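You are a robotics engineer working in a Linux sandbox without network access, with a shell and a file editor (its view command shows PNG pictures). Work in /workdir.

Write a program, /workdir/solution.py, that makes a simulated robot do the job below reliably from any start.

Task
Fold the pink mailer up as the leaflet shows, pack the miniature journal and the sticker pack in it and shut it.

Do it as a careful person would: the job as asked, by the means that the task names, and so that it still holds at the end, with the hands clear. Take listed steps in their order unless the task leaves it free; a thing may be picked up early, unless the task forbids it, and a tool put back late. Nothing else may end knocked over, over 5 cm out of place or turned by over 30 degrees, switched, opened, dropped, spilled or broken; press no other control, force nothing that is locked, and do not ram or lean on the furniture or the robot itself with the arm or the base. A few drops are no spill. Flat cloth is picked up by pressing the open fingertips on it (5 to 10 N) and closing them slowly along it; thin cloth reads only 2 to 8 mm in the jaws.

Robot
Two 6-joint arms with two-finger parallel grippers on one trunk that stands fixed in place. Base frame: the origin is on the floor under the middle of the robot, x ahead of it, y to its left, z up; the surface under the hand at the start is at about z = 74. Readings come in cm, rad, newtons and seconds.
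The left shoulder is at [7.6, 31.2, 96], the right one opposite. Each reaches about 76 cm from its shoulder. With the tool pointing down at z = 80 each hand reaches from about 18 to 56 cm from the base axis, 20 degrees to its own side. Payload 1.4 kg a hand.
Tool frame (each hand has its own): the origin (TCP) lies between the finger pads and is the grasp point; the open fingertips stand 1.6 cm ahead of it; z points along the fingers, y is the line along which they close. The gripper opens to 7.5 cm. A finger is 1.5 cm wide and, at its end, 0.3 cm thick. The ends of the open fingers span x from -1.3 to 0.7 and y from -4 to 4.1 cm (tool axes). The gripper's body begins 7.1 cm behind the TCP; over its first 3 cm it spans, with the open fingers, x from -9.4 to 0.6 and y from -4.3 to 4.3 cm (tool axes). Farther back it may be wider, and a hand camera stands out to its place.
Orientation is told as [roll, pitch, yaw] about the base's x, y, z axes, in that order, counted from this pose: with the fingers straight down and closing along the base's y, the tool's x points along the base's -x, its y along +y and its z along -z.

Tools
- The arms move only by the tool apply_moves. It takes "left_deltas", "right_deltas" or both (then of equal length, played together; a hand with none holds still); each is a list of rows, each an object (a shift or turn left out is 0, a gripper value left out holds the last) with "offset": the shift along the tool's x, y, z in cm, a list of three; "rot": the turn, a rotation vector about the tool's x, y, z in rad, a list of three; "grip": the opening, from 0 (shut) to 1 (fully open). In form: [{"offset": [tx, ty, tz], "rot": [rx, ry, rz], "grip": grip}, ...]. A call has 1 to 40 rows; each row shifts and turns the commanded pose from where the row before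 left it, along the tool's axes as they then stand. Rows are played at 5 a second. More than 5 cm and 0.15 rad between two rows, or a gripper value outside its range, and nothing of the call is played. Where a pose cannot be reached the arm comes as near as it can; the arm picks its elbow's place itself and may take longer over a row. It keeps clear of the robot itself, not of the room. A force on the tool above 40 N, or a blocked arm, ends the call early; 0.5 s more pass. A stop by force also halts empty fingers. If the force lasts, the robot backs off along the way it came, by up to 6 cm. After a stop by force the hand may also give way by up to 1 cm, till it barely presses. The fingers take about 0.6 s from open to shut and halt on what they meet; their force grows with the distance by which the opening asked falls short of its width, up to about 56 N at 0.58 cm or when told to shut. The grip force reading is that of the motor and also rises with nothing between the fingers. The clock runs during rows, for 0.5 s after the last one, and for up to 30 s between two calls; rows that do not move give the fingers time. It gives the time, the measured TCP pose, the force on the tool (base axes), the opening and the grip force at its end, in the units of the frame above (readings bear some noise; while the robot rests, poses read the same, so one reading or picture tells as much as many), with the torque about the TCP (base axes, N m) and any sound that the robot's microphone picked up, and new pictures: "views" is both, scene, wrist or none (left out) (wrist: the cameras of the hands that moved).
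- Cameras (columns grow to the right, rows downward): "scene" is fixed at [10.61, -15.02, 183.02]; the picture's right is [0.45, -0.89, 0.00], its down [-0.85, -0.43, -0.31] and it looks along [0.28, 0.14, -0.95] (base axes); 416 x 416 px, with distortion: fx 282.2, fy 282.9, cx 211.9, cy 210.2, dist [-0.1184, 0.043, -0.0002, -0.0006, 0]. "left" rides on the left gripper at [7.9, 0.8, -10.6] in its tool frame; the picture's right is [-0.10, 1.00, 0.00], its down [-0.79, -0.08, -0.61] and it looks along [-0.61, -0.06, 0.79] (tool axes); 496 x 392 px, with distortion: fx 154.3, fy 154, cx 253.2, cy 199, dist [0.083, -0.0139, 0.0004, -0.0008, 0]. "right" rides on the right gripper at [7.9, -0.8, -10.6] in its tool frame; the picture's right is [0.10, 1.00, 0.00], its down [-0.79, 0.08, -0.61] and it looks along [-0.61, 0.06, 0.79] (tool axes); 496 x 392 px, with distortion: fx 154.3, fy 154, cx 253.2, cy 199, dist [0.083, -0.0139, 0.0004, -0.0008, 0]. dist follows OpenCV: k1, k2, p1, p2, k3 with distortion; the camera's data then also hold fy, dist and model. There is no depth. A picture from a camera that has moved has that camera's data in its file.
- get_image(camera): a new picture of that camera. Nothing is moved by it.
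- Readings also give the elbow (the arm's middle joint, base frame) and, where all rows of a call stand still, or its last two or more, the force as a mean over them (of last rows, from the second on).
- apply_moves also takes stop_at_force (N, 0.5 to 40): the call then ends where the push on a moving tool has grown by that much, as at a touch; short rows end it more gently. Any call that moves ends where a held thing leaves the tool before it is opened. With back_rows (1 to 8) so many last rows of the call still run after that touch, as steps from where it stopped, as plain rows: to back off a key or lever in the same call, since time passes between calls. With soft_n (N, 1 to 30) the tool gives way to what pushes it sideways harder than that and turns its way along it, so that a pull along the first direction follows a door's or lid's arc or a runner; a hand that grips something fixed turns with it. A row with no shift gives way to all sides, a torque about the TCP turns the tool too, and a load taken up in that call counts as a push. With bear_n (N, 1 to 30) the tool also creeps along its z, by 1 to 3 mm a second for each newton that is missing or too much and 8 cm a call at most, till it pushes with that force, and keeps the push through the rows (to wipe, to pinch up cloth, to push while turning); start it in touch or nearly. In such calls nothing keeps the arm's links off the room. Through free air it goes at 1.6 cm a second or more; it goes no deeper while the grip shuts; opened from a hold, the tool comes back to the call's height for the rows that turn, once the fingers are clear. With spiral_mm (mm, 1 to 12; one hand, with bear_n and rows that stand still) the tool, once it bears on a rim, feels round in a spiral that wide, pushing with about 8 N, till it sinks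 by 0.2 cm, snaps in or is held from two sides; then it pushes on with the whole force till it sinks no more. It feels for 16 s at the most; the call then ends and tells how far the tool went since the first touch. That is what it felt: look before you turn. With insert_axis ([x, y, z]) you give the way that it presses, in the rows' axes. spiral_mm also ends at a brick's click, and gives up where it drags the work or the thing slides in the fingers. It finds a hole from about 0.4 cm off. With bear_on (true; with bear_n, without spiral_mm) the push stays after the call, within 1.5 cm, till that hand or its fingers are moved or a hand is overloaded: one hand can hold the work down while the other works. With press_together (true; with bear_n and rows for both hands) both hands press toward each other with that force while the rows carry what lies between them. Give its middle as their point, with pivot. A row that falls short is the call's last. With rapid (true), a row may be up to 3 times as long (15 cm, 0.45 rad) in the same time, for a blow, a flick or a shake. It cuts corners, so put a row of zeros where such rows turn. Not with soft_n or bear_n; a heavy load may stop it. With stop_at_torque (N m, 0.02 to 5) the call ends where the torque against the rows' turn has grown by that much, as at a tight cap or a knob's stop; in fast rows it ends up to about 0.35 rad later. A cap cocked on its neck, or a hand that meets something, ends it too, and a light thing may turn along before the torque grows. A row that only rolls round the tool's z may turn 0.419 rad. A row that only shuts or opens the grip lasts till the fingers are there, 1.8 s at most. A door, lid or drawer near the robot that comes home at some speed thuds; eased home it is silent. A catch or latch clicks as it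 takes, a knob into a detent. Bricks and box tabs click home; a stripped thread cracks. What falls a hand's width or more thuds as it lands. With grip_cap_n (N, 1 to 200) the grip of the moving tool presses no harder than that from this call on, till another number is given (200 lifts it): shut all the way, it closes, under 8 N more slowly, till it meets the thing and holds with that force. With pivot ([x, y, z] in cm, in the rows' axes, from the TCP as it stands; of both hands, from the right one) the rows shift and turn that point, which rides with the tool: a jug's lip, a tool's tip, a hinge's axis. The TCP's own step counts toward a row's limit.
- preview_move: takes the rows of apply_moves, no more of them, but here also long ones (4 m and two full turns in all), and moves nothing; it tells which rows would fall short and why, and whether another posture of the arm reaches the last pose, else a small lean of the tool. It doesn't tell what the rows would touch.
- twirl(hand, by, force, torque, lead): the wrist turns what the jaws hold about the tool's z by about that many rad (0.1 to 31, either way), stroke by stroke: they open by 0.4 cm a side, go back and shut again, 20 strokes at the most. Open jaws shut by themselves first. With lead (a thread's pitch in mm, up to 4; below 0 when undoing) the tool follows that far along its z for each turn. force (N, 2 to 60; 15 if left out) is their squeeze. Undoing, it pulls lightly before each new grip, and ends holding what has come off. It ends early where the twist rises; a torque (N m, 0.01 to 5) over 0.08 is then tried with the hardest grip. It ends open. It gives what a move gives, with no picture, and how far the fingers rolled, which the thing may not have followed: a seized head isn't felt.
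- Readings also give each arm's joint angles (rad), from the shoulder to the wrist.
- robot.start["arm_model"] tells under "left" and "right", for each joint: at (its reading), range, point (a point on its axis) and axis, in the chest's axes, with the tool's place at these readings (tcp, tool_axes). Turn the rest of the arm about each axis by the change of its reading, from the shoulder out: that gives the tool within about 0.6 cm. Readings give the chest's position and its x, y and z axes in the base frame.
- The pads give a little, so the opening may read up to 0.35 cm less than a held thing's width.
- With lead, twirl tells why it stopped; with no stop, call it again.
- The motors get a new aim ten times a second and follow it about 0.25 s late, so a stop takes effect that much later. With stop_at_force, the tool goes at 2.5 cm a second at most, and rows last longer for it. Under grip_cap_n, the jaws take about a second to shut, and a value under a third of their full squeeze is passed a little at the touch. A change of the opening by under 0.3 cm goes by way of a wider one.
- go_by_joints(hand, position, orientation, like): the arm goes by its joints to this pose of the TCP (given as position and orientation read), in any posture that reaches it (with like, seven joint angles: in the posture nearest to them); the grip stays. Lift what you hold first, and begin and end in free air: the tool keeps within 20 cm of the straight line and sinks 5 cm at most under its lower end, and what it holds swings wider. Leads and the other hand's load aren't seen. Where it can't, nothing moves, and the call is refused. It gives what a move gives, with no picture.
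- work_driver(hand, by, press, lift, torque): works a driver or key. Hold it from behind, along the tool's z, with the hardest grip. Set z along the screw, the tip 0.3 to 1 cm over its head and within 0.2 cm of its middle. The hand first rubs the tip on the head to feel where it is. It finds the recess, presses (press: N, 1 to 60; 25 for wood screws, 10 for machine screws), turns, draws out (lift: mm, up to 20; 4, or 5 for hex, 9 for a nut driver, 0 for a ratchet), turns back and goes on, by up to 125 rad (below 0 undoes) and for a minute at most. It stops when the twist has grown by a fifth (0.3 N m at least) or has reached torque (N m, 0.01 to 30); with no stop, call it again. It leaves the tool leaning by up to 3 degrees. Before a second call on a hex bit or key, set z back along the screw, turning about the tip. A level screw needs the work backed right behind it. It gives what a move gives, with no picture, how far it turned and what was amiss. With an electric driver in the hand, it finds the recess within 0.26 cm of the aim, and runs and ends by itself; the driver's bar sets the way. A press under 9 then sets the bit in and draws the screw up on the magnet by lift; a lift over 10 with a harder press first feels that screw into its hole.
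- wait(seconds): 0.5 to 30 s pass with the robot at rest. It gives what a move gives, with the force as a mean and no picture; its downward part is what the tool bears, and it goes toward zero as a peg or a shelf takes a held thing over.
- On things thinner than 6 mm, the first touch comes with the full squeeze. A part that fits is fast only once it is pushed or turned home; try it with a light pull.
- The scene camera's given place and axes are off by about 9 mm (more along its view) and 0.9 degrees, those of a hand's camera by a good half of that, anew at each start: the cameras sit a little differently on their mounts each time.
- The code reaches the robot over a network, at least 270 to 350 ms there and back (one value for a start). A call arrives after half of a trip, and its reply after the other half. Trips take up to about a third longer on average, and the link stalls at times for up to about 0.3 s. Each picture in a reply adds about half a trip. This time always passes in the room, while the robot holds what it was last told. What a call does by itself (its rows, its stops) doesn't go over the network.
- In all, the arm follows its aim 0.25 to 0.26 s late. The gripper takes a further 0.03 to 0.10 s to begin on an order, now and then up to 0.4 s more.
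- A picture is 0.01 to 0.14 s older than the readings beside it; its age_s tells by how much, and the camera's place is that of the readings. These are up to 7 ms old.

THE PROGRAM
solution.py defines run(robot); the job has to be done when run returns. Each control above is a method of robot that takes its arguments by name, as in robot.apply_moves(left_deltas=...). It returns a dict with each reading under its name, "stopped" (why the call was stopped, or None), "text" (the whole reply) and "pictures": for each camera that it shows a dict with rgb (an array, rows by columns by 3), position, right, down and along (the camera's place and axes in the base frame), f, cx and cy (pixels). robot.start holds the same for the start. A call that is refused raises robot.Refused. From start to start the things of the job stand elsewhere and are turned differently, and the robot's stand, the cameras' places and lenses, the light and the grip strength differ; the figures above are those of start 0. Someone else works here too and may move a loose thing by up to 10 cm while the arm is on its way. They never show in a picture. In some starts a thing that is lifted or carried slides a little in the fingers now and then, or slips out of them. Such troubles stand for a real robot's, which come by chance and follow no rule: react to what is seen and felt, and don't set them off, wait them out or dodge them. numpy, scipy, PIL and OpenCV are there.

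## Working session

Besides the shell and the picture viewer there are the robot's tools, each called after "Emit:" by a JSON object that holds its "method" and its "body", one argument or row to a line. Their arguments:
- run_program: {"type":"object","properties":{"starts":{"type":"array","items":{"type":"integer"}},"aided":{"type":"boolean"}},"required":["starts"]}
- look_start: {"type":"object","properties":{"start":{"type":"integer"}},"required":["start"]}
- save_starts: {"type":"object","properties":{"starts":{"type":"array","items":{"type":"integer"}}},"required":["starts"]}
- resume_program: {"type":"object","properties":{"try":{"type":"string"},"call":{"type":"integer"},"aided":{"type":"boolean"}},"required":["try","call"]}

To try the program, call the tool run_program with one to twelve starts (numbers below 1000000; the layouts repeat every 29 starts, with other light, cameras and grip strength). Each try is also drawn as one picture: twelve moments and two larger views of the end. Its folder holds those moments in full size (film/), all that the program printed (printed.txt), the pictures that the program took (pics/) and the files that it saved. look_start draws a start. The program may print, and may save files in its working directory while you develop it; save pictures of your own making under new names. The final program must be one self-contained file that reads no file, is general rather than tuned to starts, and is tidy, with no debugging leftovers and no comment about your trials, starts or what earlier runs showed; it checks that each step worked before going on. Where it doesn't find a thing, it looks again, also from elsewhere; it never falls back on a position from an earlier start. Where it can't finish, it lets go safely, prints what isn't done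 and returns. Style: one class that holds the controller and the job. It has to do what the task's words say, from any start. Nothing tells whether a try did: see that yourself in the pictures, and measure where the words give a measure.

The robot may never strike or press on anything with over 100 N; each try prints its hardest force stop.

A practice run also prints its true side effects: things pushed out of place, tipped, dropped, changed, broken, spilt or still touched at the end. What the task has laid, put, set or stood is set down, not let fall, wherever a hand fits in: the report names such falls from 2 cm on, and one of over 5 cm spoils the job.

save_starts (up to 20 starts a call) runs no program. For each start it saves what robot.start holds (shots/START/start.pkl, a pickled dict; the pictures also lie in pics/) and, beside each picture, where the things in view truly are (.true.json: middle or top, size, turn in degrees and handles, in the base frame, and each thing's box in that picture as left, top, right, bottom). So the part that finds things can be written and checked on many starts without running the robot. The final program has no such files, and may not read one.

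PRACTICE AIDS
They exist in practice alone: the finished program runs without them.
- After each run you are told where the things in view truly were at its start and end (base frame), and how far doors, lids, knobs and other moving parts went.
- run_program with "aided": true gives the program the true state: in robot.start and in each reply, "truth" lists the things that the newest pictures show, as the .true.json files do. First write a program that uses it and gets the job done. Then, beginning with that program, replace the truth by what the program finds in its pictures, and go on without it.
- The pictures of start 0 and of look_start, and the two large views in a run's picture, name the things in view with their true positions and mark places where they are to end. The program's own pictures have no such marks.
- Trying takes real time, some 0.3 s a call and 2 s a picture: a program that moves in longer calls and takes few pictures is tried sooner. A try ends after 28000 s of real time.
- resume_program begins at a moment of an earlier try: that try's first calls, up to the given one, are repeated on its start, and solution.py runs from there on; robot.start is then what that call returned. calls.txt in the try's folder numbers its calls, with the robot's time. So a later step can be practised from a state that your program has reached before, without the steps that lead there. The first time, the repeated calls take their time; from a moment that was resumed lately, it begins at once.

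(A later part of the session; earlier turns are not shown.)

```bash
cd /workdir; cat dev/job.py
```

```text
from core import *
import core

X, Y, Z = np.eye(3)
SIDE = {"left": -1, "right": 1}
OTHER = {"left": "right", "right": "left"}
TOUCH = 0.22


def sin(degrees):
    return np.sin(np.radians(degrees))


def cos(degrees):
    return np.cos(np.radians(degrees))


class Job(Core):
    def stop(self, hand, place, tilt, opening=0.0, force=(0, 0, 0), ground=False, finger=0):
        """A stop in the mailer's frame, with x towards the hand's own side.

        tilt: degrees by which the fingers point inwards and towards the lid, and by which the
        camera is swung from the front wall to the hand's own side.
        ground: the height is that of the lowest corner of the fingertips over what they touch.
        """
        mirror, (inward, forward, spin, sweep) = np.array([SIDE[hand], 1, 1]), np.radians([*tilt, 0][:4])
        R = turn(X * forward) @ turn(Y * inward * SIDE[hand]) @ turn(Z * spin * SIDE[hand]) @ turn(X * sweep) @ tool_axes(-Z, -Y)
        lift = ground * (TOUCH + 0.5 * abs(R[2, 0]))
        return self.at(mirror * place + lift * Z + R[:, 1] * SIDE[hand] * finger * opening / 2, R, opening, mirror * force)

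    def place_of(self, hand):
        return self.in_box(self.where(hand))[0] * [SIDE[hand], 1, 1]

    def press(self, hand, spot, tilt, force=12, shove=0, above=1.5):
        self.move(hand, self.stop(hand, [*spot, above], tilt, ground=True), step=2.5)
        self.move(hand, *[self.stop(hand, [*spot, z], tilt, 0, (Y * shove - Z * force) * share, True)
                          for z, share in ((0.3, 0), (CARD, 0), (CARD, 0.3), (CARD, 1))])

    def rise(self, hand, height):
        place, R = self.aimed(hand)
        self.move(hand, Stop(place, R), Stop(place + 0.5 * Z, R), Stop(np.r_[place[:2], self.state[BOX][2] + height], R), step=2.5)

    def scoop_side(self, hand, y=0.0, lean=6):
        """Trails a finger pad over the table against the side's edge and carries it up by friction."""
        def at(depth, z, force=0 * Z):
            return self.stop(hand, [22.15 - depth, y, z], (lean, 0, 0), 6, force, True, 1)

        def arc(*angles):
            self.move(hand, *[at(10 - 10 * cos(a), 10 * sin(a), turn(Y * np.radians(-a)) @ [-min(3.5 + a / 6, 6.5), 0, min(a / 30, 1)])
                              for a in angles], step=0.5)
            return self.now[hand + "_finger_force"] > 0.45

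        self.move(hand, at(-0.7, 2), step=2.5)
        self.move(hand, at(-0.7, 0.35), at(-0.7, 0.05), at(-0.7, 0, -1.5 * Z))
        self.move(hand, *[at(0, 0, -3.5 * X - down * Z) for down in (1, 0.5, 0)], step=0.25)
        self.move(hand, at(0, 0.4, -3.5 * X), step=0.1)
        held = arc(6, 12) and arc(20, 30) and (arc(38, 46) or True);self.tr()
        self.move(hand, at(-1.5, self.place_of(hand)[2]), step=2)
        return held

    def turned(self, stop, crease, degrees):
        """A stop turned about the front or back crease."""
        hinge = self.at([0, crease, 0.1], np.eye(3))
        R = turn(hinge.axes[:, 0] * np.radians(degrees))
        return Stop(hinge.place + R @ (stop.place - hinge.place), R @ stop.axes, stop.opening, R @ stop.force)

    def crank_front(self):
        def at(x, z, opening):
            return self.stop("left", [x, 1, z], (55, 0, 0), opening, finger=1)

        self.move("left", at(25, 5, 3), step=2)
        self.move("left", at(23.5, 0.55, 3), at(20.1, 0.55, 3), at(19.6, 2, 3), at(19.4, 3, 1.5), at(19.4, 3, 0))
        self.grip("left", 0);self.st('left');self.tr()
        self.rise("right", 3)
        self.press("right", [3, -7.3], (35, 0, 0), 20)
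        self.move("left", *[self.turned(at(19.4, 3, 0), -5.9, a) for a in (10, 20, 30, 42)]);self.st('left');self.tr()
        self.move("left", *[self.turned(at(19.4, 3, 0), -5.9, a) for a in (30, 22, 12)]);self.st('left');self.tr()
        self.move("left", *[self.turned(stop, -5.9, 12) for stop in (at(19.4, 3, 3), at(20, 1.2, 3), at(24.5, 1.2, 3))])

    def reaching(self, hand, place, tilt, *more, **options):
        """As stop, with the fingers pointing as much farther ahead as the arm needs."""
        for extra in range(0, 40, 4):
            stop = self.stop(hand, place, np.add(tilt, [0, extra, 0]), *more, **options)
            q = self.inverse(hand, stop, [0.5 * SIDE[hand], 0.6, 1.6, 0.6, 1.57, 0])
            if q is not None and q[2] > 0.45 and abs(q[4] - np.pi / 2) < 1.38:
                break
        return stop

    def behind_lid(self, angle, moment=0.0):
        radius, inward = np.interp(angle, [110, 165], [13, 10]), np.interp(angle, [15, 30, 115, 160], [62, 68, 60, 40])
        R = turn(X * np.radians(angle))
        place = [6, 5.9, 0] + R @ [0, radius, -0.7]
        return self.reaching("left", place, (inward, 0, 0), 0, R @ Z * 100 * moment / radius)

    def before_front(self, angle, share=1.0, back=0.0):
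        out, across = np.array([0, -cos(angle), sin(angle)]), np.array([0, sin(angle), cos(angle)])
        hook = np.interp(angle, [10, 70], [1, 0]) * (1.2 * out + [0, 0.2, -0.8] + 0.3 * across)
        place = [2.8, -5.9 - back, 0.1] + 4.7 * out - 0.3 * across + hook
        force = np.interp(angle, [10, 28, 90, 135], [0, 4, 4.8, 6]) * across - np.interp(angle, [30, 70], [4, 0]) * out
        return self.stop("left", place, (np.interp(angle, [10, 90], [12, 25]), np.interp(angle, [10, 100], [14, 30]), 90), 0, share * force)

    def dwell(self, seconds=6):
        self.now = self.robot.wait(seconds=seconds)

    def beside_ear(self, hand, end, angle, share=1.0, gap=0.0, up=0.0):
        """end: -1 for the front ear, 1 for the back ear."""
        out, across = np.array([cos(angle), -end * sin(angle), 0]), np.array([-sin(angle), -end * cos(angle), 0])
        if end < 0:
            y, z, *tilt = blend(angle, {0: (-5.9, 2.6, 32, 25, -60), 100: (-5.9, 2.6, 32, 28, -60), 140: (-5.9, 2.6, 30, 20, -65)})
        else:
            y, z, *tilt = blend(angle, {0: (6.4, 2.8, 56, -3, 5), 40: (6.3, 2.8, 55, 5, 0), 60: (6.3, 3, 55, 20, -20),
                                        80: (6.3, 3.2, 55, 35, -40), 100: (6.3, 3.5, 56, 42, -45), 130: (6.5, 3.7, 53, 50, -58)})
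        stop = self.stop(hand, [9.48, y, z + up] + 4.1 * out - gap * across, tilt, 0, 1.3 * share * across)
        return self.touching(stop, hand, across)

    def fold_ear(self, hand, end):
        self.swing({hand: self.stop(hand, [17.5, 0, 7], (40, 5, 0))})
        self.move(hand, self.stop(hand, [17.5, end * 8.5, 4 if end > 0 else 7], (40, 5, 0)),
                  self.beside_ear(hand, end, 0, 0, 1.5, 0 if end > 0 else 4.5), self.beside_ear(hand, end, 0, 0, 1.5), step=2.5)
        self.move(hand, *[self.beside_ear(hand, end, a, min(a / 30, 1)) for a in np.linspace(0, 143, 11)])
        self.dwell();self.tr()
        self.move(hand, *[self.beside_ear(hand, end, a, 0) for a in (135, 120, 105, 90, 75, 60)], self.stop(hand, [17.5, 0, 5], (45, 15, -15)), step=1.5)

    def touching(self, stop, hand, push):
        """A stop drawn back so that the fingertips' rim, not their middle, meets the card."""
        push = self.box_pose()[1] @ (push * [SIDE[hand], 1, 1])
        return stop._replace(place=stop.place - push * (CARD / 2 + np.abs(push @ stop.axes) @ [0.55, 0.17, 0]))

    @staticmethod
    def on_side(outer, top, inner, along, off=0.0):
        """The x and z of a spot of the inner wall, with the side's three panels pointing at these angles."""
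        angles, lengths = np.array([outer, top, inner, inner - 90]), np.array([5.9, 0.68, along, off])
        return np.array([9.82 + lengths @ cos(angles), 0.1 + lengths @ sin(angles)])

    def holding_side(self, hand, outer, top, inner, opening=0.0, along=3.0):
        x, z = self.on_side(outer, top, inner, along)
        return self.stop(hand, [x, -2.5, z], (90 - inner, 0, 0, 25), opening)

    def pinch_side(self, hand, y):
        def at(x, z, opening):
            return self.stop(hand, [x, y, z], (50, 0, 0, 25), opening, finger=1)

        self.move(hand, at(25, 5, 3.5), step=2.5)
        self.move(hand, at(23.5, 0.6, 3.5), at(20.1, 0.6, 3.5), at(19.4, 2, 3.5), at(18.9, 2.8, 1.5), at(18.9, 2.8, 0))
        self.grip(hand, 0);self.st(hand);self.tr()
        return self.width(hand) > 0.08

    def hold_front(self, hand, x=5):
        def at(y, z, opening, force=0):
            return self.stop(hand, [x, y, z], (25, 0, 90), opening, -force * Z)

        self.swing({hand: at(-6.8, 11, 4)})
        self.move(hand, at(-6.8, 2.6, 4), step=2)
        self.move(hand, at(-6.3, 2.6, 1.4), at(-5.9, 2.6, 0), step=0.2)
        self.grip(hand, 0)
        x = self.place_of(hand)[0]
        self.state[BOX][[0, 1, 5]] = 41, 0, -np.pi / 2
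        self.move(hand, at(-5.9, 2.6, 0), step=0.5)
        self.settle(hand)
        self.move(hand, at(-5.9, 2.6, 0, 5), at(-5.9, 2.6, 0, 16))

    def on_ears(self, hand, x, z, opening, force=0):
        return self.stop(hand, [x, 0.5, z], (0, 0, 0, 35), opening, -force * Z)

    def hold_ears(self, hand):
        self.swing({hand: self.on_ears(hand, 10.4, 9, 5)})
        self.move(hand, self.on_ears(hand, 10.4, 1.7, 5), step=2)
        self.move(hand, self.on_ears(hand, 10.2, 1.7, 1), self.on_ears(hand, 9.5, 1.7, 0), step=0.2)
        self.grip(hand, 0);self.st(hand);self.tr()
        self.move(hand, self.on_ears(hand, 9.5, 1.7, 0, 8));self.st(hand);self.tr()

    def press_ears(self, hand):
        self.grip(hand, 0, grip_cap_n=15);self.st(hand);self.tr()
        for z, f in ((1.5, 14), (1.2, 20), (0.9, 24)): self.move(hand, self.on_ears(hand, 9.5, z, 0, f), step=0.1);self.st(hand,z);self.tr()
        self.grip(hand, 0, grip_cap_n=200)
        self.move(hand, self.on_ears(hand, 9.5, self.place_of(hand)[2], 0, 14))

    def let_go(self, hand, opening=5, height=11):
        place, R = self.aimed(hand)
        self.move(hand, Stop(place, R), Stop(place, R, opening), Stop(place, R))
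        self.rise(hand, height)

    def crease_side(self, hand):
        assert self.pinch_side(hand, -2.5)
        self.move(hand, *[self.holding_side(hand, *k) for k in ((5, 50, 55), (3, 75, 80), (2, 100, 106), (2, 108, 116))])
        self.dwell();self.st(hand);self.tr()
        self.move(hand, *[self.holding_side(hand, *k) for k in ((20, 110, 114), (35, 110, 114), (52, 110, 114))])
        self.dwell(4);self.st(hand);self.tr()
        self.move(hand, self.holding_side(hand, 30, 95, 95), self.holding_side(hand, 28, 92, 92, 3), self.holding_side(hand, 28, 92, 92, 3, 7.5));self.tr()

    def stand_back(self, hand):
        def at(y):
            return self.reaching(hand, [18, y, 13], (58, 0, 0))

        self.move(hand, at(-1), at(12), self.behind_lid(58), step=2.5)
        self.move(hand, self.behind_lid(75), self.behind_lid(91));self.st(hand);self.tr()
        self.move(hand, self.behind_lid(70), at(11), at(0), step=2.5);self.tr()

    ROLL = [((20, 45, 45), None, 0.8), ((45, 74, 79), None, 0.8), ((70, 101, 107), (13.2, 6.8), 0.8),
            ((86, 118, 125), (11.7, 6.1), 1), ((88, 146, 156), (11, 5), 1.5), ((88, 170, 185), (10.6, 4.3), 2.5),
            ((88, 175, 200), (10.4, 4), 3), ((88, 175, 215), (10.3, 3.3), 3), ((89, 175, 232), (10.2, 2.6), 3),
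            ((89, 175, 250), (10.1, 2), 3), ((90, 178, 266), (10, 1.6), 3)]

    def rolling(self, hand, angles, outer_tip, force):
        tip = self.on_side(*angles, 4.3, 0.2)
        stop = self.astride(hand, tip + [0.0057, -0.0082] if outer_tip is None else outer_tip, tip)
        push = force * np.array([-max(sin(angles[2]), 0), 0, cos(angles[2])])
        return stop._replace(force=self.stop(hand, 0 * Z, (0, 0, 0), 0, push).force)

    def roll_side(self, hand, under=None):
        def at(x, z):
            return self.stop(hand, [x, -1.5, z], (55, 0, 0, 20), ground=True)

        self.move(hand, at(24, 6), at(23.5, 0.2), step=2.5)
        self.move(hand, at(20.6, 0.2), at(20, 1.5))
        if under: under()
        for a, b in ((0, 2), (2, 4), (4, 8), (8, 11)):
            self.move(hand, *[self.rolling(hand, *k) for k in self.ROLL[a:b]], step=0.6);self.st(hand,b);self.tr()

    def on_wall(self, hand, opening, force=0, y=3.3, z=1.7, sweep=52):
        return self.stop(hand, [9.48, y, z], (-2, 0, 0, sweep), opening, -force * Z)

    def seat_tabs(self, hand):
        self.move(hand, self.on_wall(hand, 1.6, 0, -1.5, 2, 28), self.on_wall(hand, 1.6), step=0.6)
        self.move(hand, self.on_wall(hand, 1.6, 14));self.st(hand);self.tr()
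        self.sounds = []
        for _ in range(3):
            self.grip(hand, 0);self.tr()
            self.grip(hand, 0, grip_cap_n=3);self.tr()
            self.grip(hand, 1.6, grip_cap_n=200);self.st(hand);self.tr()
            if "click" in self.sounds:
                break
        self.move(hand, self.on_wall(hand, 1.6), self.on_wall(hand, 1.6, 0, 0, 2.5, 30), step=0.4)
        return "click" in self.sounds

    def clear_wing(self, hand):
        def at(x, y):
            return self.stop(hand, [x, y, 13], (20, 50, 0))

        self.move(hand, at(15, 0), at(12.5, 2.5), step=2.5)
        self.move(hand, at(12.5, 9), at(12.5, 3));self.tr()
        self.move(hand, at(18, 0), step=2.5)

    def on_lid(self, lean, along, bend=0, beyond=0):
        """The y and z of a spot along the lid, or beyond it on the tuck flap, with the lid leaning forwards."""
        back = self.fold("back")
        return (np.array([5.9 + 5.9 * cos(back), 0.15 + 5.9 * sin(back)]) + along * np.array([-sin(lean), cos(lean)])
                + beyond * np.array([-sin(lean + bend), cos(lean + bend)]))

    def lean(self):
        return self.fold("back") + self.fold("lid") - 90

    def on_tuck(self, hand, bend, opening=0.0, force=0, x=4, beyond=3.3):
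        y, z = self.on_lid(self.lean(), 11.45, bend, beyond)
        return self.stop(hand, [x, y, z], (22, max(self.lean() + bend, 20), 90), opening, -force * Z)

    def hold_tuck(self, hand):
        self.swing({hand: self.stop(hand, [18, -3, 18], (22, 25, 60), 6)})
        self.move(hand, self.on_tuck(hand, -10, 6, x=15), self.on_tuck(hand, -10, 6), step=2)
        self.move(hand, self.on_tuck(hand, 0, 2.5), self.on_tuck(hand, 20 - self.lean()), step=0.25)
        self.grip(hand, 0);self.st(hand);self.tr()
        self.move(hand, self.on_tuck(hand, 20 - self.lean(), 0, 6));self.st(hand);self.tr()

    def leave_tuck(self, hand):
        self.move(hand, self.on_tuck(hand, 20 - self.lean()), self.on_tuck(hand, 10, 6), self.on_tuck(hand, 10, 6))
        self.move(hand, self.on_tuck(hand, 10, 6, x=15), self.stop(hand, [20, 0, 19], (22, 25, 60), 6), step=2);self.tr()

    def beside_wing(self, hand, angle, share=1.0, gap=0.0, radius=3.8):
        out, across = np.array([cos(angle), -sin(angle), 0]), np.array([-sin(angle), -cos(angle), 0])
        tilt = blend(angle, {0: (62, 0, 0), 40: (58, 15, -10), 70: (52, 40, -35), 100: (42, 58, -55), 140: (30, 60, -55)})
        place = [8.7, *self.on_lid(self.lean(), 6.8)] + radius * out - gap * across
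        return self.touching(self.stop(hand, place, tilt, 0, 2.3 * share * across), hand, across)

    def fold_wing(self, hand):
        self.swing({hand: self.stop(hand, [20, 0, 14], (45, 5, 10))})
        self.move(hand, self.beside_wing(hand, 0, 0, 2.5, 8), self.beside_wing(hand, 0, 0, 2.5), step=2.5)
        for part in ((0, 15, 30, 45), (60, 75, 90), (105, 120, 135, 148)):
            self.move(hand, *[self.beside_wing(hand, a, min(a / 30, 1)) for a in part]);self.st(hand);self.tr()
        self.dwell();self.tr()
        self.move(hand, *[self.beside_wing(hand, a, 0) for a in (140, 120, 100, 80, 60)], self.stop(hand, [20, 0, 14], (45, 20, 0)), step=1.5);self.tr()

    def crease_tuck(self, hand):
        self.move(hand, *[self.on_tuck(hand, bend, 0, 6) for bend in (35, 50, 65, 80)]);self.st(hand);self.tr()
        self.dwell(3)
        self.move(hand, self.on_tuck(hand, 60, 0, 3), self.on_tuck(hand, 45), self.on_tuck(hand, 45, 5), self.on_tuck(hand, 45, 5))
        self.move(hand, self.on_tuck(hand, 45, 5, beyond=7.5), step=2);self.tr()

    def brace(self, hand, x=0, gap=0.0, force=0):
        stop = self.stop(hand, [x, 5.9 + 3 * cos(self.fold("back")) + gap, 3], (56, -12, 0), 0, -force * Y)
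        return self.touching(stop, hand, -Y)

    def round_corner(self, hand, lean, bend, tilt, push=0.0, gap=0.0, off=0.0):
        """One fingertip on the tuck flap, the other over the lid."""
        corner, jaws = self.on_lid(lean, 11.45), np.array([cos(tilt), sin(tilt)])
        normal, up = np.array([cos(lean + bend), sin(lean + bend)]), np.array([cos(lean), sin(lean)])
        tip = self.on_lid(lean, 11.45, bend, 3.5) + (0.2 + off) * normal
        opening = gap + max((corner - tip) @ jaws + 0.2, ((corner - tip) @ up + 0.2) / (jaws @ up))
        force = push * (-4 * normal + np.interp(bend, [80, 110], [0, 1.6]) * normal[::-1] * [-1, 1])
        return self.stop(hand, [0, *(tip + jaws * opening / 2)], (15, tilt, 90), opening, [0, *force])

    def tipped(self, stop, hand, degrees):
        """A stop turned outwards about the floor's edge on the hand's side."""
        hinge = self.at([SIDE[hand] * 10, 0, 0], np.eye(3))
        R = turn(hinge.axes[:, 1] * np.radians(degrees) * SIDE[hand])
        return Stop(hinge.place + R @ (stop.place - hinge.place), R @ stop.axes, stop.opening, stop.force)

    def astride(self, hand, outer_tip, inner_tip, y=-1.5):
        (x, z), (dx, dz) = np.add(outer_tip, inner_tip) / 2, np.subtract(inner_tip, outer_tip)
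        return self.stop(hand, [x, y, z], (np.degrees(np.arctan2(dz, -dx)), 0, 0, 28), np.hypot(dx, dz))

    def outside_wall(self, hand, angle, gap=0.0, share=1.0):
        out, across = np.array([cos(angle), 0, sin(angle)]), np.array([-sin(angle), 0, cos(angle)])
        place = [9.82, -1.5, 0.1] + 4.4 * out - (gap + np.interp(angle, [20, 45], [0.9, 0.25])) * across
        return self.stop(hand, place, (52, 0, 0, 15), 0, 1.6 * share * across)


def blend(at, table):
    """Interpolates the rows of a table."""
    return [np.interp(at, list(table), column) for column in zip(*table.values())]
```

```bash
cd /workdir; cat dev/ex.py dev/dbg.py dev/plan.py dev/off.py
```

```text
import dbg,core
from job import *
D=dbg.wrap(core,Job); A=np.array; rad=np.radians
def lean(deg,toward):
    t=unit(toward); return A([t[0]*np.sin(rad(deg)),t[1]*np.sin(rad(deg)),-np.cos(rad(deg))])
PARK={'left':Stop(A([30,38,96.]),tool_axes([.2,0,-1],[-1,0,0])),'right':Stop(A([30,-36,96.]),tool_axes([.2,0,-1],[-1,0,0]))}
def calib(s):
    m=s.robot.truth['pink mailer'];s.state[BOX]=[m['centre'][0]+.5,m['centre'][1]-.5,74,0,0,rad(m['yaw'])]
    s.swing(PARK); rng=np.random.default_rng(0)
    for h,sg in (('left',1),('right',-1)):
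        c=s.at([0,5,0],np.eye(3))[0];k=0
        az=np.arctan2(c[1]-30*sg,c[0]-6);d=A([np.cos(az),np.sin(az),0])
        s.swing({h:Stop(c-10*d+[0,0,7],tool_axes(lean(0,d),-d))});P=[]
        for w in (7.5,4,0): s.grip(h,w);P.append(s.snap(h))
        s.say('mount',s.fit_mount(h,P),s.mount[h][0]+TIP)
        s.track(P[-1],(30,20,12,7,4,3))
        while k<14:
            p=c+[rng.uniform(-14,8),rng.uniform(-6,22)*sg,rng.uniform(6,16)];az=np.arctan2(p[1]-30*sg,p[0]-6)
            R=turn([0,0,az])@turn([rng.uniform(-.7,.7),rng.uniform(-.9,.5),0])@turn([0,0,rng.uniform(-1.6,1.6)])@np.diag([-1.,1,-1])
            q=s.inverse(h,(p,R))
            if q is None or q[2]<.5: continue
            cam=p+R@s.mount[h][0];d=R@[-.3,0,.95];hit=cam+d*(74-cam[2])/d[2]
            if np.linalg.norm(hit-c)>13 or min(s.forward(h,s.aim[h]+(q-s.aim[h])*u)[0][2] for u in np.linspace(0,1,10))<78: continue
            s.swing({h:Stop(p,R)});s.track(s.snap(h),(30,20,12,7,4,3) if k<4 else (12,7,4,3));k+=1;s.st(h)
        s.swing({h:PARK[h]})
    s.cov[:120]=0;s.cov[:,:120]=0;s.tr();s.ck('cal')

def sync(s):
    m=s.robot.truth['pink mailer'];s.state[BOX][:2]=A(m['centre'][:2])+[.34,-.07];s.state[BOX][5]=rad(m['yaw']+.2)
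def ang(s,*n): return [s.robot.truth['pink mailer '+a]['now'] for b in n for a in dbg.SH if dbg.SH[a]==b]
def fing(p,R,w,out):
    "tip place that puts the pad of the finger on the `out` side at p"
    return A(p,float)-R[:,1]*np.sign(R[:,1]@out)*w/2

FULL={'F':'front','B':'back','lid':'lid','tuck':'tuck',**{a[0].upper()+b:a+' '+c for a in HANDS for b,c in dict(fe='front ear',be='back ear',o='outer',t='top',i='inner',w='wing').items()}}
def setf(s,sp=0,**k):
    for n,a in k.items(): s.expect(FULL[n],a,sp)
TRAY=dict(F=90,Lfe=90,Lbe=90,Rfe=90,Rbe=90,Lo=90,Lt=87,Li=93,Ro=90,Rt=87,Ri=93)
def est(s): s.say('EST',s.state[BOX][:2],np.degrees(s.state[BOX][5]).round(1),' '.join(f'{k}={s.fold(n):.0f}' for k,n in FULL.items() if s.cov[FOLDS,FOLDS].diagonal()[NAMES.index(n)-1]>0))
"""Development wrapper: logs calls, pictures with model overlay, and checkpoints for resume."""
import os
os.environ['OMP_NUM_THREADS']='1';os.environ['OPENBLAS_NUM_THREADS']='1'
import pickle,time,traceback,numpy as np,cv2
np.set_printoptions(precision=2,suppress=True,linewidth=200)
SH={'front wall':'F','back wall':'B','lid':'lid','tuck flap':'tuck'}
for s in ('left','right'):
    for a,b in (('front ear','fe'),('back ear','be'),('outer wall','o'),('wall top','t'),('inner wall','i'),('lid wing','w')): SH[s+' '+a]=s[0].upper()+b
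class Rob:
    def __init__(s,r):
        s.r=r;s.start=r.start;s.Refused=r.Refused;s.n=0;s.f=open('log.txt','w');s.truth={};s.calls=[];s.fresh={};s.note(r.start)
    def say(s,*a): print(f'[{s.n}]',*a,file=s.f,flush=True)
    def note(s,r):
        if r.get('pictures'):
            s.fresh={t['name']:t for t in r.get('truth') or []}
        else: s.fresh={t['name']:t for t in r.get('truth') or []}
        s.truth.update(s.fresh)
    def __getattr__(s,name):
        def f(**k):
            r=getattr(s.r,name)(**k);s.n+=1;s.note(r)
            s.calls.append((name,k,{a:b for a,b in r.items() if a not in('pictures','text')}))
            for l in r['text'].split('\n'):
                if l and not l.startswith(('time','left_','right_','chest','left joints','right joints','pictures','taken')): s.say('TEXT',l[:250])
            return r
        return f
def wrap(M,Base):
    class Dbg(Base):
        def __init__(s,robot,ck=None):
            robot=Rob(robot);s.t0=time.time();os.makedirs('ov',exist_ok=True)
            if ck:
                d=pickle.load(open(ck,'rb'));robot.n=d.pop('_n');robot.start=d.pop('_start');now=robot.r.start
                Base.__init__(s,robot);s.__dict__.update(d)
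                if 'left_position' in now: s.now=now
            else: Base.__init__(s,robot)
        def say(s,*a): s.robot.say(*a)
        def ck(s,name):
            d={k:v for k,v in s.__dict__.items() if k not in('robot','t0','panel_map','edge_points','edge_tangents','edge_owners')};d['_n']=s.robot.n;d['_start']=s.robot.start
            pickle.dump(d,open(f'ck_{name}.pkl','wb'));s.say('CK',name,'t',s.now['time'],'real',round(time.time()-s.t0))
        def tr(s,label=''):
            T=s.robot.fresh;m=T.get('pink mailer')
            s.say(label,'TRUE',(m['centre'],m['yaw'],m['tilt']) if m else '',' '.join(f"{b}={T['pink mailer '+a]['now']:.0f}" for a,b in SH.items() if 'pink mailer '+a in T and abs(T['pink mailer '+a]['now'])>2.4))
        def st(s,h,label=''):
            s.say(label,h[0],'at',s.in_box(s.where(h))[0],'err',s.in_box(s.where(h))[0]-s.in_box(s.aimed(h))[0],'felt',(s.box_pose()[1].T@s.felt(h)).round(1),'w',s.width(h),s.now[h+'_finger_force'])
        def overlay(s,p,label='',state=None):
            im=cv2.resize(p['rgb'][...,::-1],None,fx=2,fy=2,interpolation=cv2.INTER_CUBIC);im=(255*(im/255)**.75).astype(np.uint8)
            if state is not None:
                cam=s.camera(p,state);poses,P,_,_=s.edge_geometry(state,cam[0]);uv,ok=M.project(p,cam,P)
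                ok&=s.first_hit(poses,cam[0],P-cam[0])[1]>.97
                for u in uv[ok]: cv2.circle(im,tuple(int(a) for a in u*2+1),1,(255,255,0),-1)
                for u in p.get('found',[]): cv2.circle(im,tuple(int(a) for a in u*2+1),2,(0,255,0),-1)
            if p['rgb'].shape[0]!=p['rgb'].shape[1]: im=cv2.rotate(im,cv2.ROTATE_180)
            cv2.imwrite(f"ov/{s.robot.n:04d}{p.get('hand','s')[0]}_{label}.jpg",im)
        def track(s,p,*a,**k):
            pre=(s.state.copy(),s.cov.copy(),dict(s.mount),dict(s.pink))
            r=Base.track(s,p,*a,**k);s.overlay(p,'trk',p.get('state',s.state))
            pickle.dump((p,pre),open(f"ov/{s.robot.n:04d}.pkl",'wb'))
            s.say('track',p['hand'][0],round(float(r),2),s.state[M.BOX][:3],np.degrees(s.state[M.BOX][3:]).round(1),'slack',p.get('state',s.state)[M.SLACK][:3]);return r
        def see(s,label,*cams):
            for c in cams or ('left','right'):
                p=s.snap(c) if c!='scene' else s.robot.get_image(camera=c)['pictures'][c];s.overlay(p,label)
            s.tr(label)
        def guard(s,f):
            try: f(s)
            except Exception as e: s.say('EXC',repr(e)[:300],[f'{f.name}:{f.lineno}' for f in traceback.extract_tb(e.__traceback__)][1:])
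            pickle.dump(s.robot.calls,open('calls.pkl','wb'));s.say('END t',s.now['time'],'real',round(time.time()-s.t0))
    return Dbg
"""Offline choice of hand tilts along a path, by clearance."""
from off import *
import itertools
def cloud_of(s,cfgs,base):
    P,O=[],[]
    for c in cfgs:
        s.state[FOLDS]=0;s.set(**{**base,**c});t,R=s.panel_poses();k=np.r_[np.arange(0,len(s.pts)-len(s.edge_points),11),np.arange(len(s.pts)-len(s.edge_points),len(s.pts))]
        P.append(np.einsum('nij,nj->ni',R[s.own[k]],s.pts[k])+t[s.own[k]]);O.append(s.own[k])
    P,O=np.concatenate(P),np.concatenate(O);_,k=np.unique(P.round(1),axis=0,return_index=True);return P[k],O[k]
def clear(s,h,st,P,O,target,other=True):
    q=s.solve(h,st,s.seed)
    if q is None or not(0<q[2]<3.1) or abs(q[5])>2.1 or abs(q[4]-1.57)>1.6: q=s.solve(h,st,[.5*SIDE[h],.6,1.6,.6,1.57,0])
    if q is None: return -9,'ik'
    lim=s.chain[h]['range'];m=np.minimum(q-lim[:,0],lim[:,1]-q);m[2]=min(m[2],q[2]-.25);m[4]=min(m[4],1.5-abs(q[4]-1.57))
    if m.min()<0: return -9,f'joint{m.argmin()}'
    s.seed=q;w=st.opening;out={f'joint{m.argmin()}':(m.min()-.06)*10}
    d=s.dist(h,q,w,P);D=A(list(d.values()));e=D.min(0);L=(P-st.place)@st.axes;L[:,1]=np.abs(L[:,1])-w/2;rho=np.linalg.norm(L,axis=1)
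    tg=np.isin(O,[NAMES.index(n) for n in target]);e=np.where(tg,np.where(rho>1.8,(e+.3)*np.maximum(1,5/np.maximum(rho,.1)),9),e);k=e.argmin();out[NAMES[O[k]]+':'+list(d)[D[:,k].argmin()]]=e[k]
    C,r,n=s.cloud(h,q,w);n=A(n);z=C[:,2]-r-74;far=np.linalg.norm(C-st.place,axis=1)>6;out['table']=z[far].min()
    out['plate']=np.maximum(C[:,0]-r-15,C[:,2]-r-96)[n!='fore'].min()
    if other: o=OTHER[h];out['other']=min((v-r).min() for v in s.dist(o,s.aim[o],s.opening[o],C).values())-2.5
    c=s.caps(h,q);out['self']=min(seg(A(c['cam'][:2]),*c[k][:2]).min()-c[k][2]-2.2 for k in('fore','link'))
    k=min(out,key=out.get);return out[k],k
def plan(s,h,way,base,inward=range(-10,81,10),forward=range(-20,61,10),spin=range(-80,121,20),lam=.001,cap=2.5,other=True):
    "way: (label, tilt->stop, configs, target panels)"
    G=A(list(itertools.product(inward,forward,spin)),float);Q=Rotation.from_matrix([s.stop(h,[0,0,0],g).axes for g in G]).as_quat()
    T=lam*np.degrees(2*np.arccos(np.clip(np.abs(Q@Q.T),0,1)))**2;acc=None;back=[];res=[];s.seed=A([.5*SIDE[h],.6,1.6,.6,1.57,0])
    for label,f,cfgs,target in way:
        P,O=cloud_of(s,cfgs,base);k=np.linalg.norm(P-f(G[0]).place,axis=1)<24;r=[clear(s,h,f(g),P[k],O[k],target,other) for g in G];res.append(r)
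        c=np.maximum(cap-A([a for a,_ in r]),0)**3
        if acc is None: acc=c
        else: M=acc[:,None]+T;back.append(M.argmin(0));acc=M.min(0)+c
    k=[acc.argmin()]
    for b in back[::-1]: k.append(b[k[-1]])
    for (label,*_),i,r in zip(way,k[::-1],res): print(label,G[i].astype(int),f'{r[i][0]:.1f}',r[i][1],f'(best {max(a for a,_ in r):.1f})')
def verify(s,h,way,base,other=True,below=2.5):
    s.seed=A([.5*SIDE[h],.6,1.6,.6,1.57,0]);o=[]
    for label,st,cfgs,target in way:
        c,k=clear(s,h,st,*cloud_of(s,cfgs,base),target,other)
        if c<below: o.append(f'{label}: {c:.1f} {k}')
    print(' | '.join(o))
class Dry(Off):
    "Runs job methods offline; reports the least clearance of each move."
    def __init__(s,*a,**k):
        Off.__init__(s,*a,**k);s.cfg=[{}];s.base={};s.ignore=[];s.below=1.5;s.now=dict(s.now);s.touch=['floor']
    def scene(s,ignore=(),cfg=({},),**base): s.base.update(base);s.cfg=cfg;s.ignore=list(ignore)
    def play(s,tracks,**k):
        import traceback
        P,O=cloud_of(s,s.cfg,s.base);keep=~np.isin(O,[NAMES.index(n) for n in s.ignore]);P,O=P[keep],O[keep]
        for h,tr in tracks.items():
            worst={}
            for i,(q,w,f) in enumerate(tr):
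                s.aim[h],s.opening[h],s.force[h]=q,w,f;s.seed=q
                if i%2==0 or i==len(tr)-1:
                    st=Stop(*s.forward(h,q)[:2],w);c,n=clear(s,h,st,P,O,s.touch)
                    if c<worst.get(n,(s.below,))[0]: worst[n]=(c,s.in_box(st)[0].round(1))
            if worst: print('/'.join(f'{f.name}:{f.lineno}' for f in traceback.extract_stack()[:-2] if f.name not in('move','grip','swing'))[-45:],h[0],' | '.join(f'{n} {c:.1f} @{p}' for n,(c,p) in worst.items()))
    def width(s,h): return max(s.opening[h],.2)
    def nop(s,*a,**k): pass
    st=tr=see=ck=dwell=settle=learn_servo=say=nop
"""Offline previewer: perfect tracking, clearance of the hands to panels, table and each other."""
import os
os.environ['OMP_NUM_THREADS']='1';os.environ['OPENBLAS_NUM_THREADS']='1'
import sys,pickle;sys.path.insert(0,'/workdir/dev')
from job import *
from scipy.spatial import ConvexHull
np.set_printoptions(precision=2,suppress=True,linewidth=200);A=np.array;rad=np.radians
class Fake:
    Refused=RuntimeError
    def __init__(s,n=1): s.start=pickle.load(open(f'/workdir/shots/{n}/start.pkl','rb'))
def sect(z,x0,t): return [[x,y,z] for x in (x0,.68) for y in (0,t)]
F1=A(sect(1.6,-.5,.165)+sect(-1.07,-3.2,.63))-TIP;F2=A(sect(-1.07,-3.2,.63)+sect(-5.2,-9.4,2.3)+sect(-7,-9.4,2.3))-TIP
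BODY=A([[x,y,z] for x in(-9.4,.6) for y in(-5,5) for z in(-6.5,-10)])-TIP
EQ=[ConvexHull(p).equations for p in (F1,F2,BODY)]
def seg(P,a,b):
    a,b=A(a,float),A(b,float);u=np.clip((P-a)@(b-a)/((b-a)@(b-a)),0,1);return np.linalg.norm(P-a-u[:,None]*(b-a),axis=1)
class Off(Job):
    def __init__(s,x=39,y=0,yaw=-90):
        s.aim=None;Job.__init__(s,Fake());s.state[:120]=0;s.state[BOX]=[x,y,74,0,0,rad(yaw)];s.log=[]
        g=np.mgrid[-25:25:.3,-15:30:.3].reshape(2,-1).T;o=s.panel_map[((g[:,1]+15)*20+.5).astype(int),((g[:,0]+25)*20+.5).astype(int)]
        s.pts=np.r_[np.c_[g[o>=0],np.full((o>=0).sum(),.1)],s.edge_points];s.own=np.r_[o[o>=0],s.edge_owners]
    def joints(s,h): return s.aim[h] if s.aim else Job.joints(s,h)
    def width(s,h): return s.opening[h]
    def set(s,**k):
        for n,a in k.items():
            n={'F':'front','B':'back','lid':'lid','tuck':'tuck'}.get(n) or {'L':'left ','R':'right '}[n[0]]+dict(fe='front ear',be='back ear',o='outer',t='top',i='inner',w='wing')[n[1:]]
            s.state[FOLDS.start+NAMES.index(n)-1]=rad(a)
    def caps(s,h,q):
        tip,R,J,fr=s.forward(h,q);T=lambda p:tip+R@(A(p)-TIP);sg=.8 if h=='left' else -.8
        return dict(cyl=(T([-4.45,0,-12]),fr[4][0]-J[3:,4]*((fr[4][0]-fr[5][0])@J[3:,4]),3.1),cam=(T([9,sg,-12.3]),T([9.6,sg,-13]),2.2),stalk=(T([-2,0,-13]),T([9,sg,-13]),.7),
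            motor=(fr[4][0],fr[4][0]-2.5*J[3:,4],3.3),link=(fr[3][0],fr[4][0],3),fore=(fr[2][0],fr[3][0],3.5))
    def dist(s,h,q,w,P):
        tip,R=s.forward(h,q)[:2];L=(P-tip)@R;M=L.copy();M[:,1]=np.abs(M[:,1])-w/2
        d={n:(V@e[:,:3].T+e[:,3]).max(1) for n,V,e in zip(('tip','fing','body'),(M,M,L),EQ)}
        d.update({n:seg(P,a,b)-r for n,(a,b,r) in s.caps(h,q).items()});return d
    def cloud(s,h,q,w):
        tip,R=s.forward(h,q)[:2];f=np.r_[F1,F2]+[0,w/2,0];L=np.r_[f,f*[1,-1,1],BODY,(BODY+np.roll(BODY,2,0))/2,(BODY+np.roll(BODY,4,0))/2]
        P=[tip+L@R.T];r=[0*L[:,0]];n=['finger']*2*len(f)+['body']*24
        for k,(a,b,c) in s.caps(h,q).items(): P.append(np.linspace(a,b,4));r.append([c]*4);n+=[k]*4
        return np.concatenate(P),np.concatenate(r),n
    def check(s,h,stop,label='',near=1.0,quiet=False):
        q=s.solve(h,stop,s.aim[h]);
        if q is None or not(0<q[2]<3.1): q=s.solve(h,stop,[.5*SIDE[h],.6,1.6,.6,1.57,0])
        if q is None:
            if not quiet: print(label,h[0],'NO IK')
            return None
        lim=s.chain[h]['range'];m=np.minimum(q-lim[:,0],lim[:,1]-q);s.aim[h]=q
        if stop.opening is not None: s.opening[h]=stop.opening
        t,R=s.panel_poses();P=np.einsum('nij,nj->ni',R[s.own],s.pts)+t[s.own];d=s.dist(h,q,s.opening[h],P);out=[];D=A(list(d.values()))
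        for i,n in enumerate(NAMES):
            e=D[:,s.own==i].min(1)
            if e.min()<near: out.append(f"{n}:{list(d)[e.argmin()]} {e.min():.1f}")
        C,r,n=s.cloud(h,q,s.opening[h]);z=C[:,2]-r-74;k=np.argmin(z+99*(A(n)=='finger'))
        if z[k]<2.5: out.append(f'TABLE:{n[k]} {z[k]:.1f}')
        if z[A(n)=='finger'].min()<0: out.append(f"TABLE:finger {z[A(n)=='finger'].min():.1f}")
        o=OTHER[h];e={k:(v-r).min() for k,v in s.dist(o,s.aim[o],s.opening[o],C).items()};k=min(e,key=e.get)
        if e[k]<3: out.append(f'OTHER:{k} {e[k]:.1f}')
        x=(C[:,0]-r)[A(n)!='fore']
        if x.min()<15: out.append(f'x {n[x.argmin()]} {x.min():.0f}')
        if m.min()<.15: out.append(f'JOINT{m.argmin()} {m.min():.2f}')
        if not quiet: print(label,h[0],s.in_box(stop)[0].round(1),'|',', '.join(out))
        return m.min()
```

```bash
cd /workdir; sed -n 278,332p dev/core.py
```

```text
    def row(self, hand, q, opening, force):
        self.heading[hand] = np.clip(self.heading[hand] + (q - self.aim[hand]) / 0.005, -1, 1)
        self.trim[hand] *= np.exp(-np.abs(q - self.aim[hand]) / 0.05)
        self.aim[hand], self.opening[hand], self.force[hand] = q, opening, force
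        (tip0, R0), (tip1, R1) = self.sent[hand], self.forward(hand, q + self.lead(hand))[:2]
        offset, rot = R0.T @ (tip1 - R1 @ TIP - tip0) + TIP, turn_of(R0.T @ R1)
        excess = max(1, np.linalg.norm(offset) / 4.8, np.linalg.norm(rot) / 0.145)
        offset, rot = np.round(offset / excess, 2), np.round(rot / excess, 3)
        self.behind[hand] = excess > 1
        self.sent[hand] = tip0 + R0 @ (offset - TIP + turn(rot) @ TIP), R0 @ turn(rot)
        return dict(offset=offset.tolist(), rot=rot.tolist(), grip=float(np.clip(opening / FULL_OPENING, 0, 1)))

    def anchor(self, hand):
        """Tells the arm its pose anew, as rows only add to a command that a stop leaves unknown."""
        tip, R = self.sent[hand]
        orientation = Rotation.from_matrix(R @ np.diag([-1.0, 1, -1])).as_euler("xyz")
        self.now = self.robot.go_by_joints(hand=hand, position=(tip - R @ TIP).tolist(), orientation=orientation.tolist(),
                                           like=list(self.now[hand + "_joint angles"]))

    def line_track(self, hand, stops, step):
        """Rows that lead the fingertips in straight lines through the stops."""
        last, q, track = Stop(*self.aimed(hand), self.opening[hand], self.force[hand]), self.aim[hand], []
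        for stop in stops:
            stop = stop._replace(opening=last.opening) if stop.opening is None else stop
            shift, twist = stop.place - last.place, turn_of(last.axes.T @ stop.axes)
            count = int(max(1, np.ceil(np.linalg.norm(shift) / step), np.ceil(np.linalg.norm(twist) / 0.075)))
            for u in np.arange(1, count + 1) / count:
                q = self.inverse(hand, (last.place + shift * u, last.axes @ turn(twist * u)), q)
                if q is None:
                    raise Trouble(f"the {hand} hand cannot reach {np.round(stop.place, 1)}")
                track.append((q, last.opening + (stop.opening - last.opening) * u, last.force + (stop.force - last.force) * u))
            last = stop
        return track

    def joint_track(self, hand, stop):
        goal = self.inverse(hand, stop)
        if goal is None:
            goal = self.inverse(hand, stop, [0.5, 0.6, 1.6, 0.6, 1.57, 0])
        if goal is None:
            raise Trouble(f"the {hand} hand cannot reach {np.round(stop.place, 1)}")
        start, opening = self.aim[hand], self.opening[hand] if stop.opening is None else stop.opening
        rates = [self.forward(hand, start + (goal - start) * u)[2] @ (goal - start) for u in np.linspace(0, 1, 5)]
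        need = max(max(np.linalg.norm(rate[:3]) / 3.0, np.linalg.norm(rate[3:]) / 0.1) for rate in rates)
        shares = np.cumsum([0.4] + [1] * int(np.ceil(need)) + [0.5, 0.2, 0.05])
        return [(start + (goal - start) * share, opening, np.zeros(3)) for share in shares / shares[-1]]

    def move(self, hand, *stops, step=1.0, **options):
        self.play({hand: self.line_track(hand, stops, step)}, **options)

    def move_both(self, stops, step=1.0, **options):
        self.play({hand: self.line_track(hand, own, step) for hand, own in stops.items()}, **options)

    def swing(self, stops, **options):
        self.play({hand: self.joint_track(hand, stop) for hand, stop in stops.items()}, **options)
        for hand in stops:
```

Emit:
{"method": "resume_program", "body": {
  "try": "066_start1",
  "call": 321,
  "aided": true
}}

```text
start 1: the program ran to its end; ended at 904 s after 32 calls; force stops 0; side effects: none; picture: runs/067_start1/film.png
truly, at the start (base frame, cm): pink mailer middle [37.6, -0.7, 74.1], turned -84.0 degrees; miniature journal middle [31.5, 42.5, 74.9], turned 28.0 degrees; pink mailer inside top [38.0, -0.7, 74.3], turned -84.0 degrees; sticker pack middle [26.7, -28.2, 74.8], turned 44.0 degrees; pink mailer right front ear middle [30.2, -13.7, 74.1], turned to -0.0 degrees (shut 90.0, open 0.0); pink mailer left inner wall middle [35.6, 18.5, 74.1], turned to 0.0 degrees (shut 90.0, open 0.0); pink mailer left wall top middle [35.9, 15.3, 74.1], turned to 0.0 degrees (shut 90.0, open 0.0); pink mailer left outer wall middle [36.2, 12.0, 74.1], turned to -0.0 degrees (shut 90.0, open 0.0); pink mailer right outer wall middle [38.9, -13.4, 74.1], turned to -0.0 degrees (shut 90.0, open 0.0); pink mailer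 right wall top middle [39.2, -16.7, 74.1], turned to 0.0 degrees (shut 90.0, open 0.0); pink mailer right inner wall middle [39.6, -19.9, 74.1], turned to 0.0 degrees (shut 90.0, open 0.0); pink mailer left front ear middle [27.6, 10.4, 74.1], turned to -0.0 degrees (shut 90.0, open 0.0); pink mailer left back ear middle [45.0, 12.2, 74.1], turned to 0.0 degrees (shut 90.0, open 0.0); pink mailer front wall middle [28.8, -1.6, 74.1], turned to 0.0 degrees (shut 90.0, open 0.0); pink mailer right back ear middle [47.5, -11.8, 74.1], turned to 0.0 degrees (shut 90.0, open 0.0); pink mailer left lid wing middle [54.0, 11.9, 74.1], turned to 0.0 degrees (shut 90.0, open 0.0)
truly, at the end (base frame, cm): pink mailer middle [51.5, 0.7, 74.2], turned -93.0 degrees; miniature journal middle [31.5, 42.5, 74.9], turned 28.0 degrees; pink mailer inside top [51.9, 0.6, 74.3], turned -93.0 degrees; sticker pack middle [26.7, -28.2, 74.8], turned 44.0 degrees; pink mailer tuck flap middle [50.8, 0.7, 92.5], turned to 6.2 degrees (shut 90.0, open 0.0); pink mailer left lid wing middle [54.7, 11.3, 85.0], turned to 15.7 degrees (shut 90.0, open 0.0); pink mailer right lid wing middle [52.3, -8.2, 84.3], turned to 87.9 degrees (shut 90.0, open 0.0); pink mailer left wall top middle [51.9, 10.2, 80.0], turned to 95.0 degrees (shut 90.0, open 0.0); pink mailer lid middle [54.8, 0.5, 85.2], turned to 25.8 degrees (shut 90.0, open 0.0); pink mailer left outer wall middle [51.9, 10.5, 77.1], turned to 89.5 degrees (shut 90.0, open 0.0); pink mailer left inner wall middle [51.9, 9.8, 77.1], turned to 84.3 degrees (shut 90.0, open 0.0); pink mailer right wall top middle [51.0, -8.8, 80.1], turned to 87.9 degrees (shut 90.0, open 0.0); pink mailer front wall middle [45.5, 1.0, 77.1], turned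 to 89.4 degrees (shut 90.0, open 0.0); pink mailer right inner wall middle [51.0, -8.5, 77.2], turned to 91.4 degrees (shut 90.0, open 0.0); pink mailer right outer wall middle [51.0, -9.2, 77.1], turned to 89.5 degrees (shut 90.0, open 0.0); pink mailer right back ear middle [54.2, -9.0, 76.9], turned to 89.5 degrees (shut 90.0, open 0.0)
truly, parts that move: pink mailer right front ear turns from 90 (shut) to 0 (open) degrees: -0 at the start, -0 to 89.7 on the way, 89.5 at the end; pink mailer left inner wall turns from 90 (shut) to 0 (open) degrees: 0 at the start, 0 to 95.2 on the way, 84.3 at the end; pink mailer left wall top turns from 90 (shut) to 0 (open) degrees: 0 at the start, 0 to 95.1 on the way, 95 at the end; pink mailer left outer wall turns from 90 (shut) to 0 (open) degrees: -0 at the start, -0 to 90.4 on the way, 89.5 at the end; pink mailer right outer wall turns from 90 (shut) to 0 (open) degrees: -0 at the start, -0 to 90.1 on the way, 89.5 at the end; pink mailer right wall top turns from 90 (shut) to 0 (open) degrees: 0 at the start, 0 to 88.3 on the way, 87.9 at the end; pink mailer right inner wall turns from 90 (shut) to 0 (open) degrees: 0 at the start, 0 to 91.4 on the way, 91.4 at the end; pink mailer left front ear turns from 90 (shut) to 0 (open) degrees: -0 at the start, -0 to 89.9 on the way, 89.5 at the end
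```

```bash
cd /workdir; dev/L
```

```text
/workdir/runs/067_start1
[322] track l 0.8 [42.03  0.1  74.07] [ -0.    0.3 -90.6] slack [0.   0.   0.01]
[322] EST [42.03  0.1 ] -90.6 B=87 lid=-2 tuck=-12 Lw=-1 Rw=-6
[323] track r 0.56 [42.04  0.14 74.06] [  0.    0.3 -90.6] slack [-0.   -0.03 -0.01]
[323] EST [42.04  0.14] -90.6 B=87 lid=-2 tuck=-10 Lw=-1 Rw=-5
[323]  TRUE ([41.7, 0.1, 74.1], -91.0, 0) F=90 Lbe=90 Lo=90 Lt=84 Li=95 Lw=5 Rbe=90 Ro=90 Rt=88 Ri=91
[327]  l at [-4.05  6.14 20.63] err [-0.05  0.    0.09] felt [ 0.3  0.2 -0.4] w 0.26 18.9
[327]  TRUE ([43.9, 0.0, 74.3], -92.0, 2) F=90 B=84 lid=12 tuck=11 Lbe=90 Lt=84 Lw=5 Rbe=90 Ro=90 Rt=88 Ri=91
[328]  l at [-4.14  5.76 20.11] err [-0.14 -0.38 -0.44] felt [ 0.1  0.2 -5.3] w 0.25 19.0
[328]  TRUE ([43.9, 0.1, 74.1], -91.0, 0) F=90 B=87 lid=12 tuck=9 Lbe=90 Lt=84 Lw=5 Rbe=90 Ro=90 Rt=88 Ri=91
[328] CK tuck t 823.8 real 11
[331]  r at [11.8   4.16 13.06] err [-0.   -0.41  0.25] felt [-2.4 -1.  -1.1] w 0.0 43.5
[331]  TRUE ([43.8, 0.2, 74.1], -92.0, 0) F=90 B=88 lid=13 tuck=6 Lt=84 Li=95 Lw=5 Rbe=90 Ro=90 Rt=88 Ri=91 Rw=49
[332]  r at [ 8.89  2.15 12.42] err [-0.26 -0.9  -0.39] felt [-2.4  1.7 -0.1] w 0.0 43.5
[332]  TRUE ([43.9, 0.2, 74.1], -92.0, 0) F=90 B=88 lid=13 tuck=6 Lt=84 Li=95 Lw=5 Rbe=90 Ro=90 Rt=88 Ri=91 Rw=97
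[333]  r at [ 5.52  4.5  12.89] err [-0.09 -0.13  0.07] felt [-1.4  2.5 -0.3] w 0.0 43.6
[333]  TRUE ([44.2, 0.3, 74.2], -90.0, 0) F=90 B=88 lid=13 tuck=8 Lt=84 Li=95 Lw=5 Rbe=90 Ro=90 Rt=88 Ri=91 Rw=148
[334]  TRUE ([44.2, 0.3, 74.1], -90.0, 0) F=90 B=88 lid=13 tuck=8 Lt=84 Li=95 Lw=5 Rbe=90 Ro=90 Rt=88 Ri=91 Rw=150
[335]  TRUE ([44.2, 0.3, 74.1], -90.0, 0) B=88 lid=13 tuck=8 Lbe=90 Lt=84 Li=95 Lw=5 Rbe=90 Ro=90 Rt=88 Ri=91 Rw=88
[337]  TRUE ([44.0, 0.3, 74.1], -89.0, 0) lid=3 Lbe=90 Lo=90 Lt=84 Li=95 Lw=5 Rbe=90 Ro=90 Rt=88 Ri=91 Rw=88
[337] CK wing1 t 852.9 real 39
[341]  r at [ 4.22  6.51 20.84] err [0.22 0.36 0.29] felt [-0.6 -0.1 -0.8] w 0.33 6.6
[341]  TRUE ([45.5, 0.4, 74.3], -91.0, 2) B=88 lid=10 tuck=8 Lo=90 Lt=84 Li=95 Lw=5 Rbe=90 Ro=90 Rt=88 Ri=91 Rw=88
[342]  r at [ 4.4   6.08 20.21] err [ 0.4  -0.06 -0.34] felt [-0.4 -0.2 -5.3] w 0.21 56.9
[342]  TRUE ([45.3, 0.2, 74.1], -92.0, 0) B=88 lid=13 tuck=8 Lo=90 Lt=84 Li=95 Lw=5 Rbe=90 Ro=90 Rt=88 Ri=91 Rw=88
[345]  l at [-11.5    3.36  12.71] err [ 0.31 -1.22 -0.1 ] felt [ 2.1  1.7 -0. ] w 0.0 43.4
[345]  TRUE ([45.3, 0.3, 74.1], -92.0, 0) F=90 B=90 lid=14 tuck=5 Lbe=90 Lo=90 Lt=84 Li=95 Lw=64 Rt=88 Ri=91 Rw=88
[346]  l at [-8.35  1.79 12.5 ] err [ 0.81 -1.26 -0.31] felt [0.6 1.9 0.5] w 0.0 44.1
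[346]  TRUE ([45.3, 0.3, 74.1], -92.0, 0) F=89 B=90 lid=14 tuck=5 Lbe=90 Lo=90 Lt=84 Li=95 Lw=30 Rt=88 Ri=91 Rw=88
[347]  l at [-5.24  5.16 14.13] err [0.37 0.54 1.31] felt [ 0.4  1.  -0.7] w 0.0 43.6
[347]  TRUE ([45.3, 0.3, 74.1], -92.0, 0) F=89 B=90 lid=14 tuck=5 Lbe=90 Lo=90 Lt=84 Li=95 Lw=30 Rt=88 Ri=91 Rw=88
[348]  TRUE ([45.3, 0.3, 74.1], -92.0, 0) F=89 B=90 lid=14 tuck=5 Lbe=90 Lo=90 Lt=84 Li=95 Lw=30 Rt=88 Ri=91 Rw=88
[349]  TRUE ([45.3, 0.3, 74.1], -92.0, 0) lid=14 tuck=5 Lbe=90 Lo=90 Lt=84 Li=95 Lw=23 Rbe=90 Ro=90 Rt=88 Ri=91 Rw=88
[349] CK wing2 t 890.9 real 74
[350]  r at [ 4.04  2.82 14.35] err [ 0.03 -1.26 -3.95] felt [ 1.9 -1.4 -0.6] w 0.21 57.5
[350]  TRUE ([50.7, 0.5, 74.3], -89.0, 1) F=89 B=90 lid=52 tuck=16 Lo=90 Lt=95 Li=84 Lw=4 Rbe=90 Ro=90 Rt=88 Ri=91 Rw=88
[353]  TRUE ([51.5, 0.7, 74.2], -93.0, 0) F=89 lid=26 tuck=6 Lbe=90 Lo=90 Lt=95 Li=84 Lw=16 Rbe=90 Ro=90 Rt=88 Ri=91 Rw=88
[353] CK creased t 903.6 real 87
[353] END t 903.6 real 87
```

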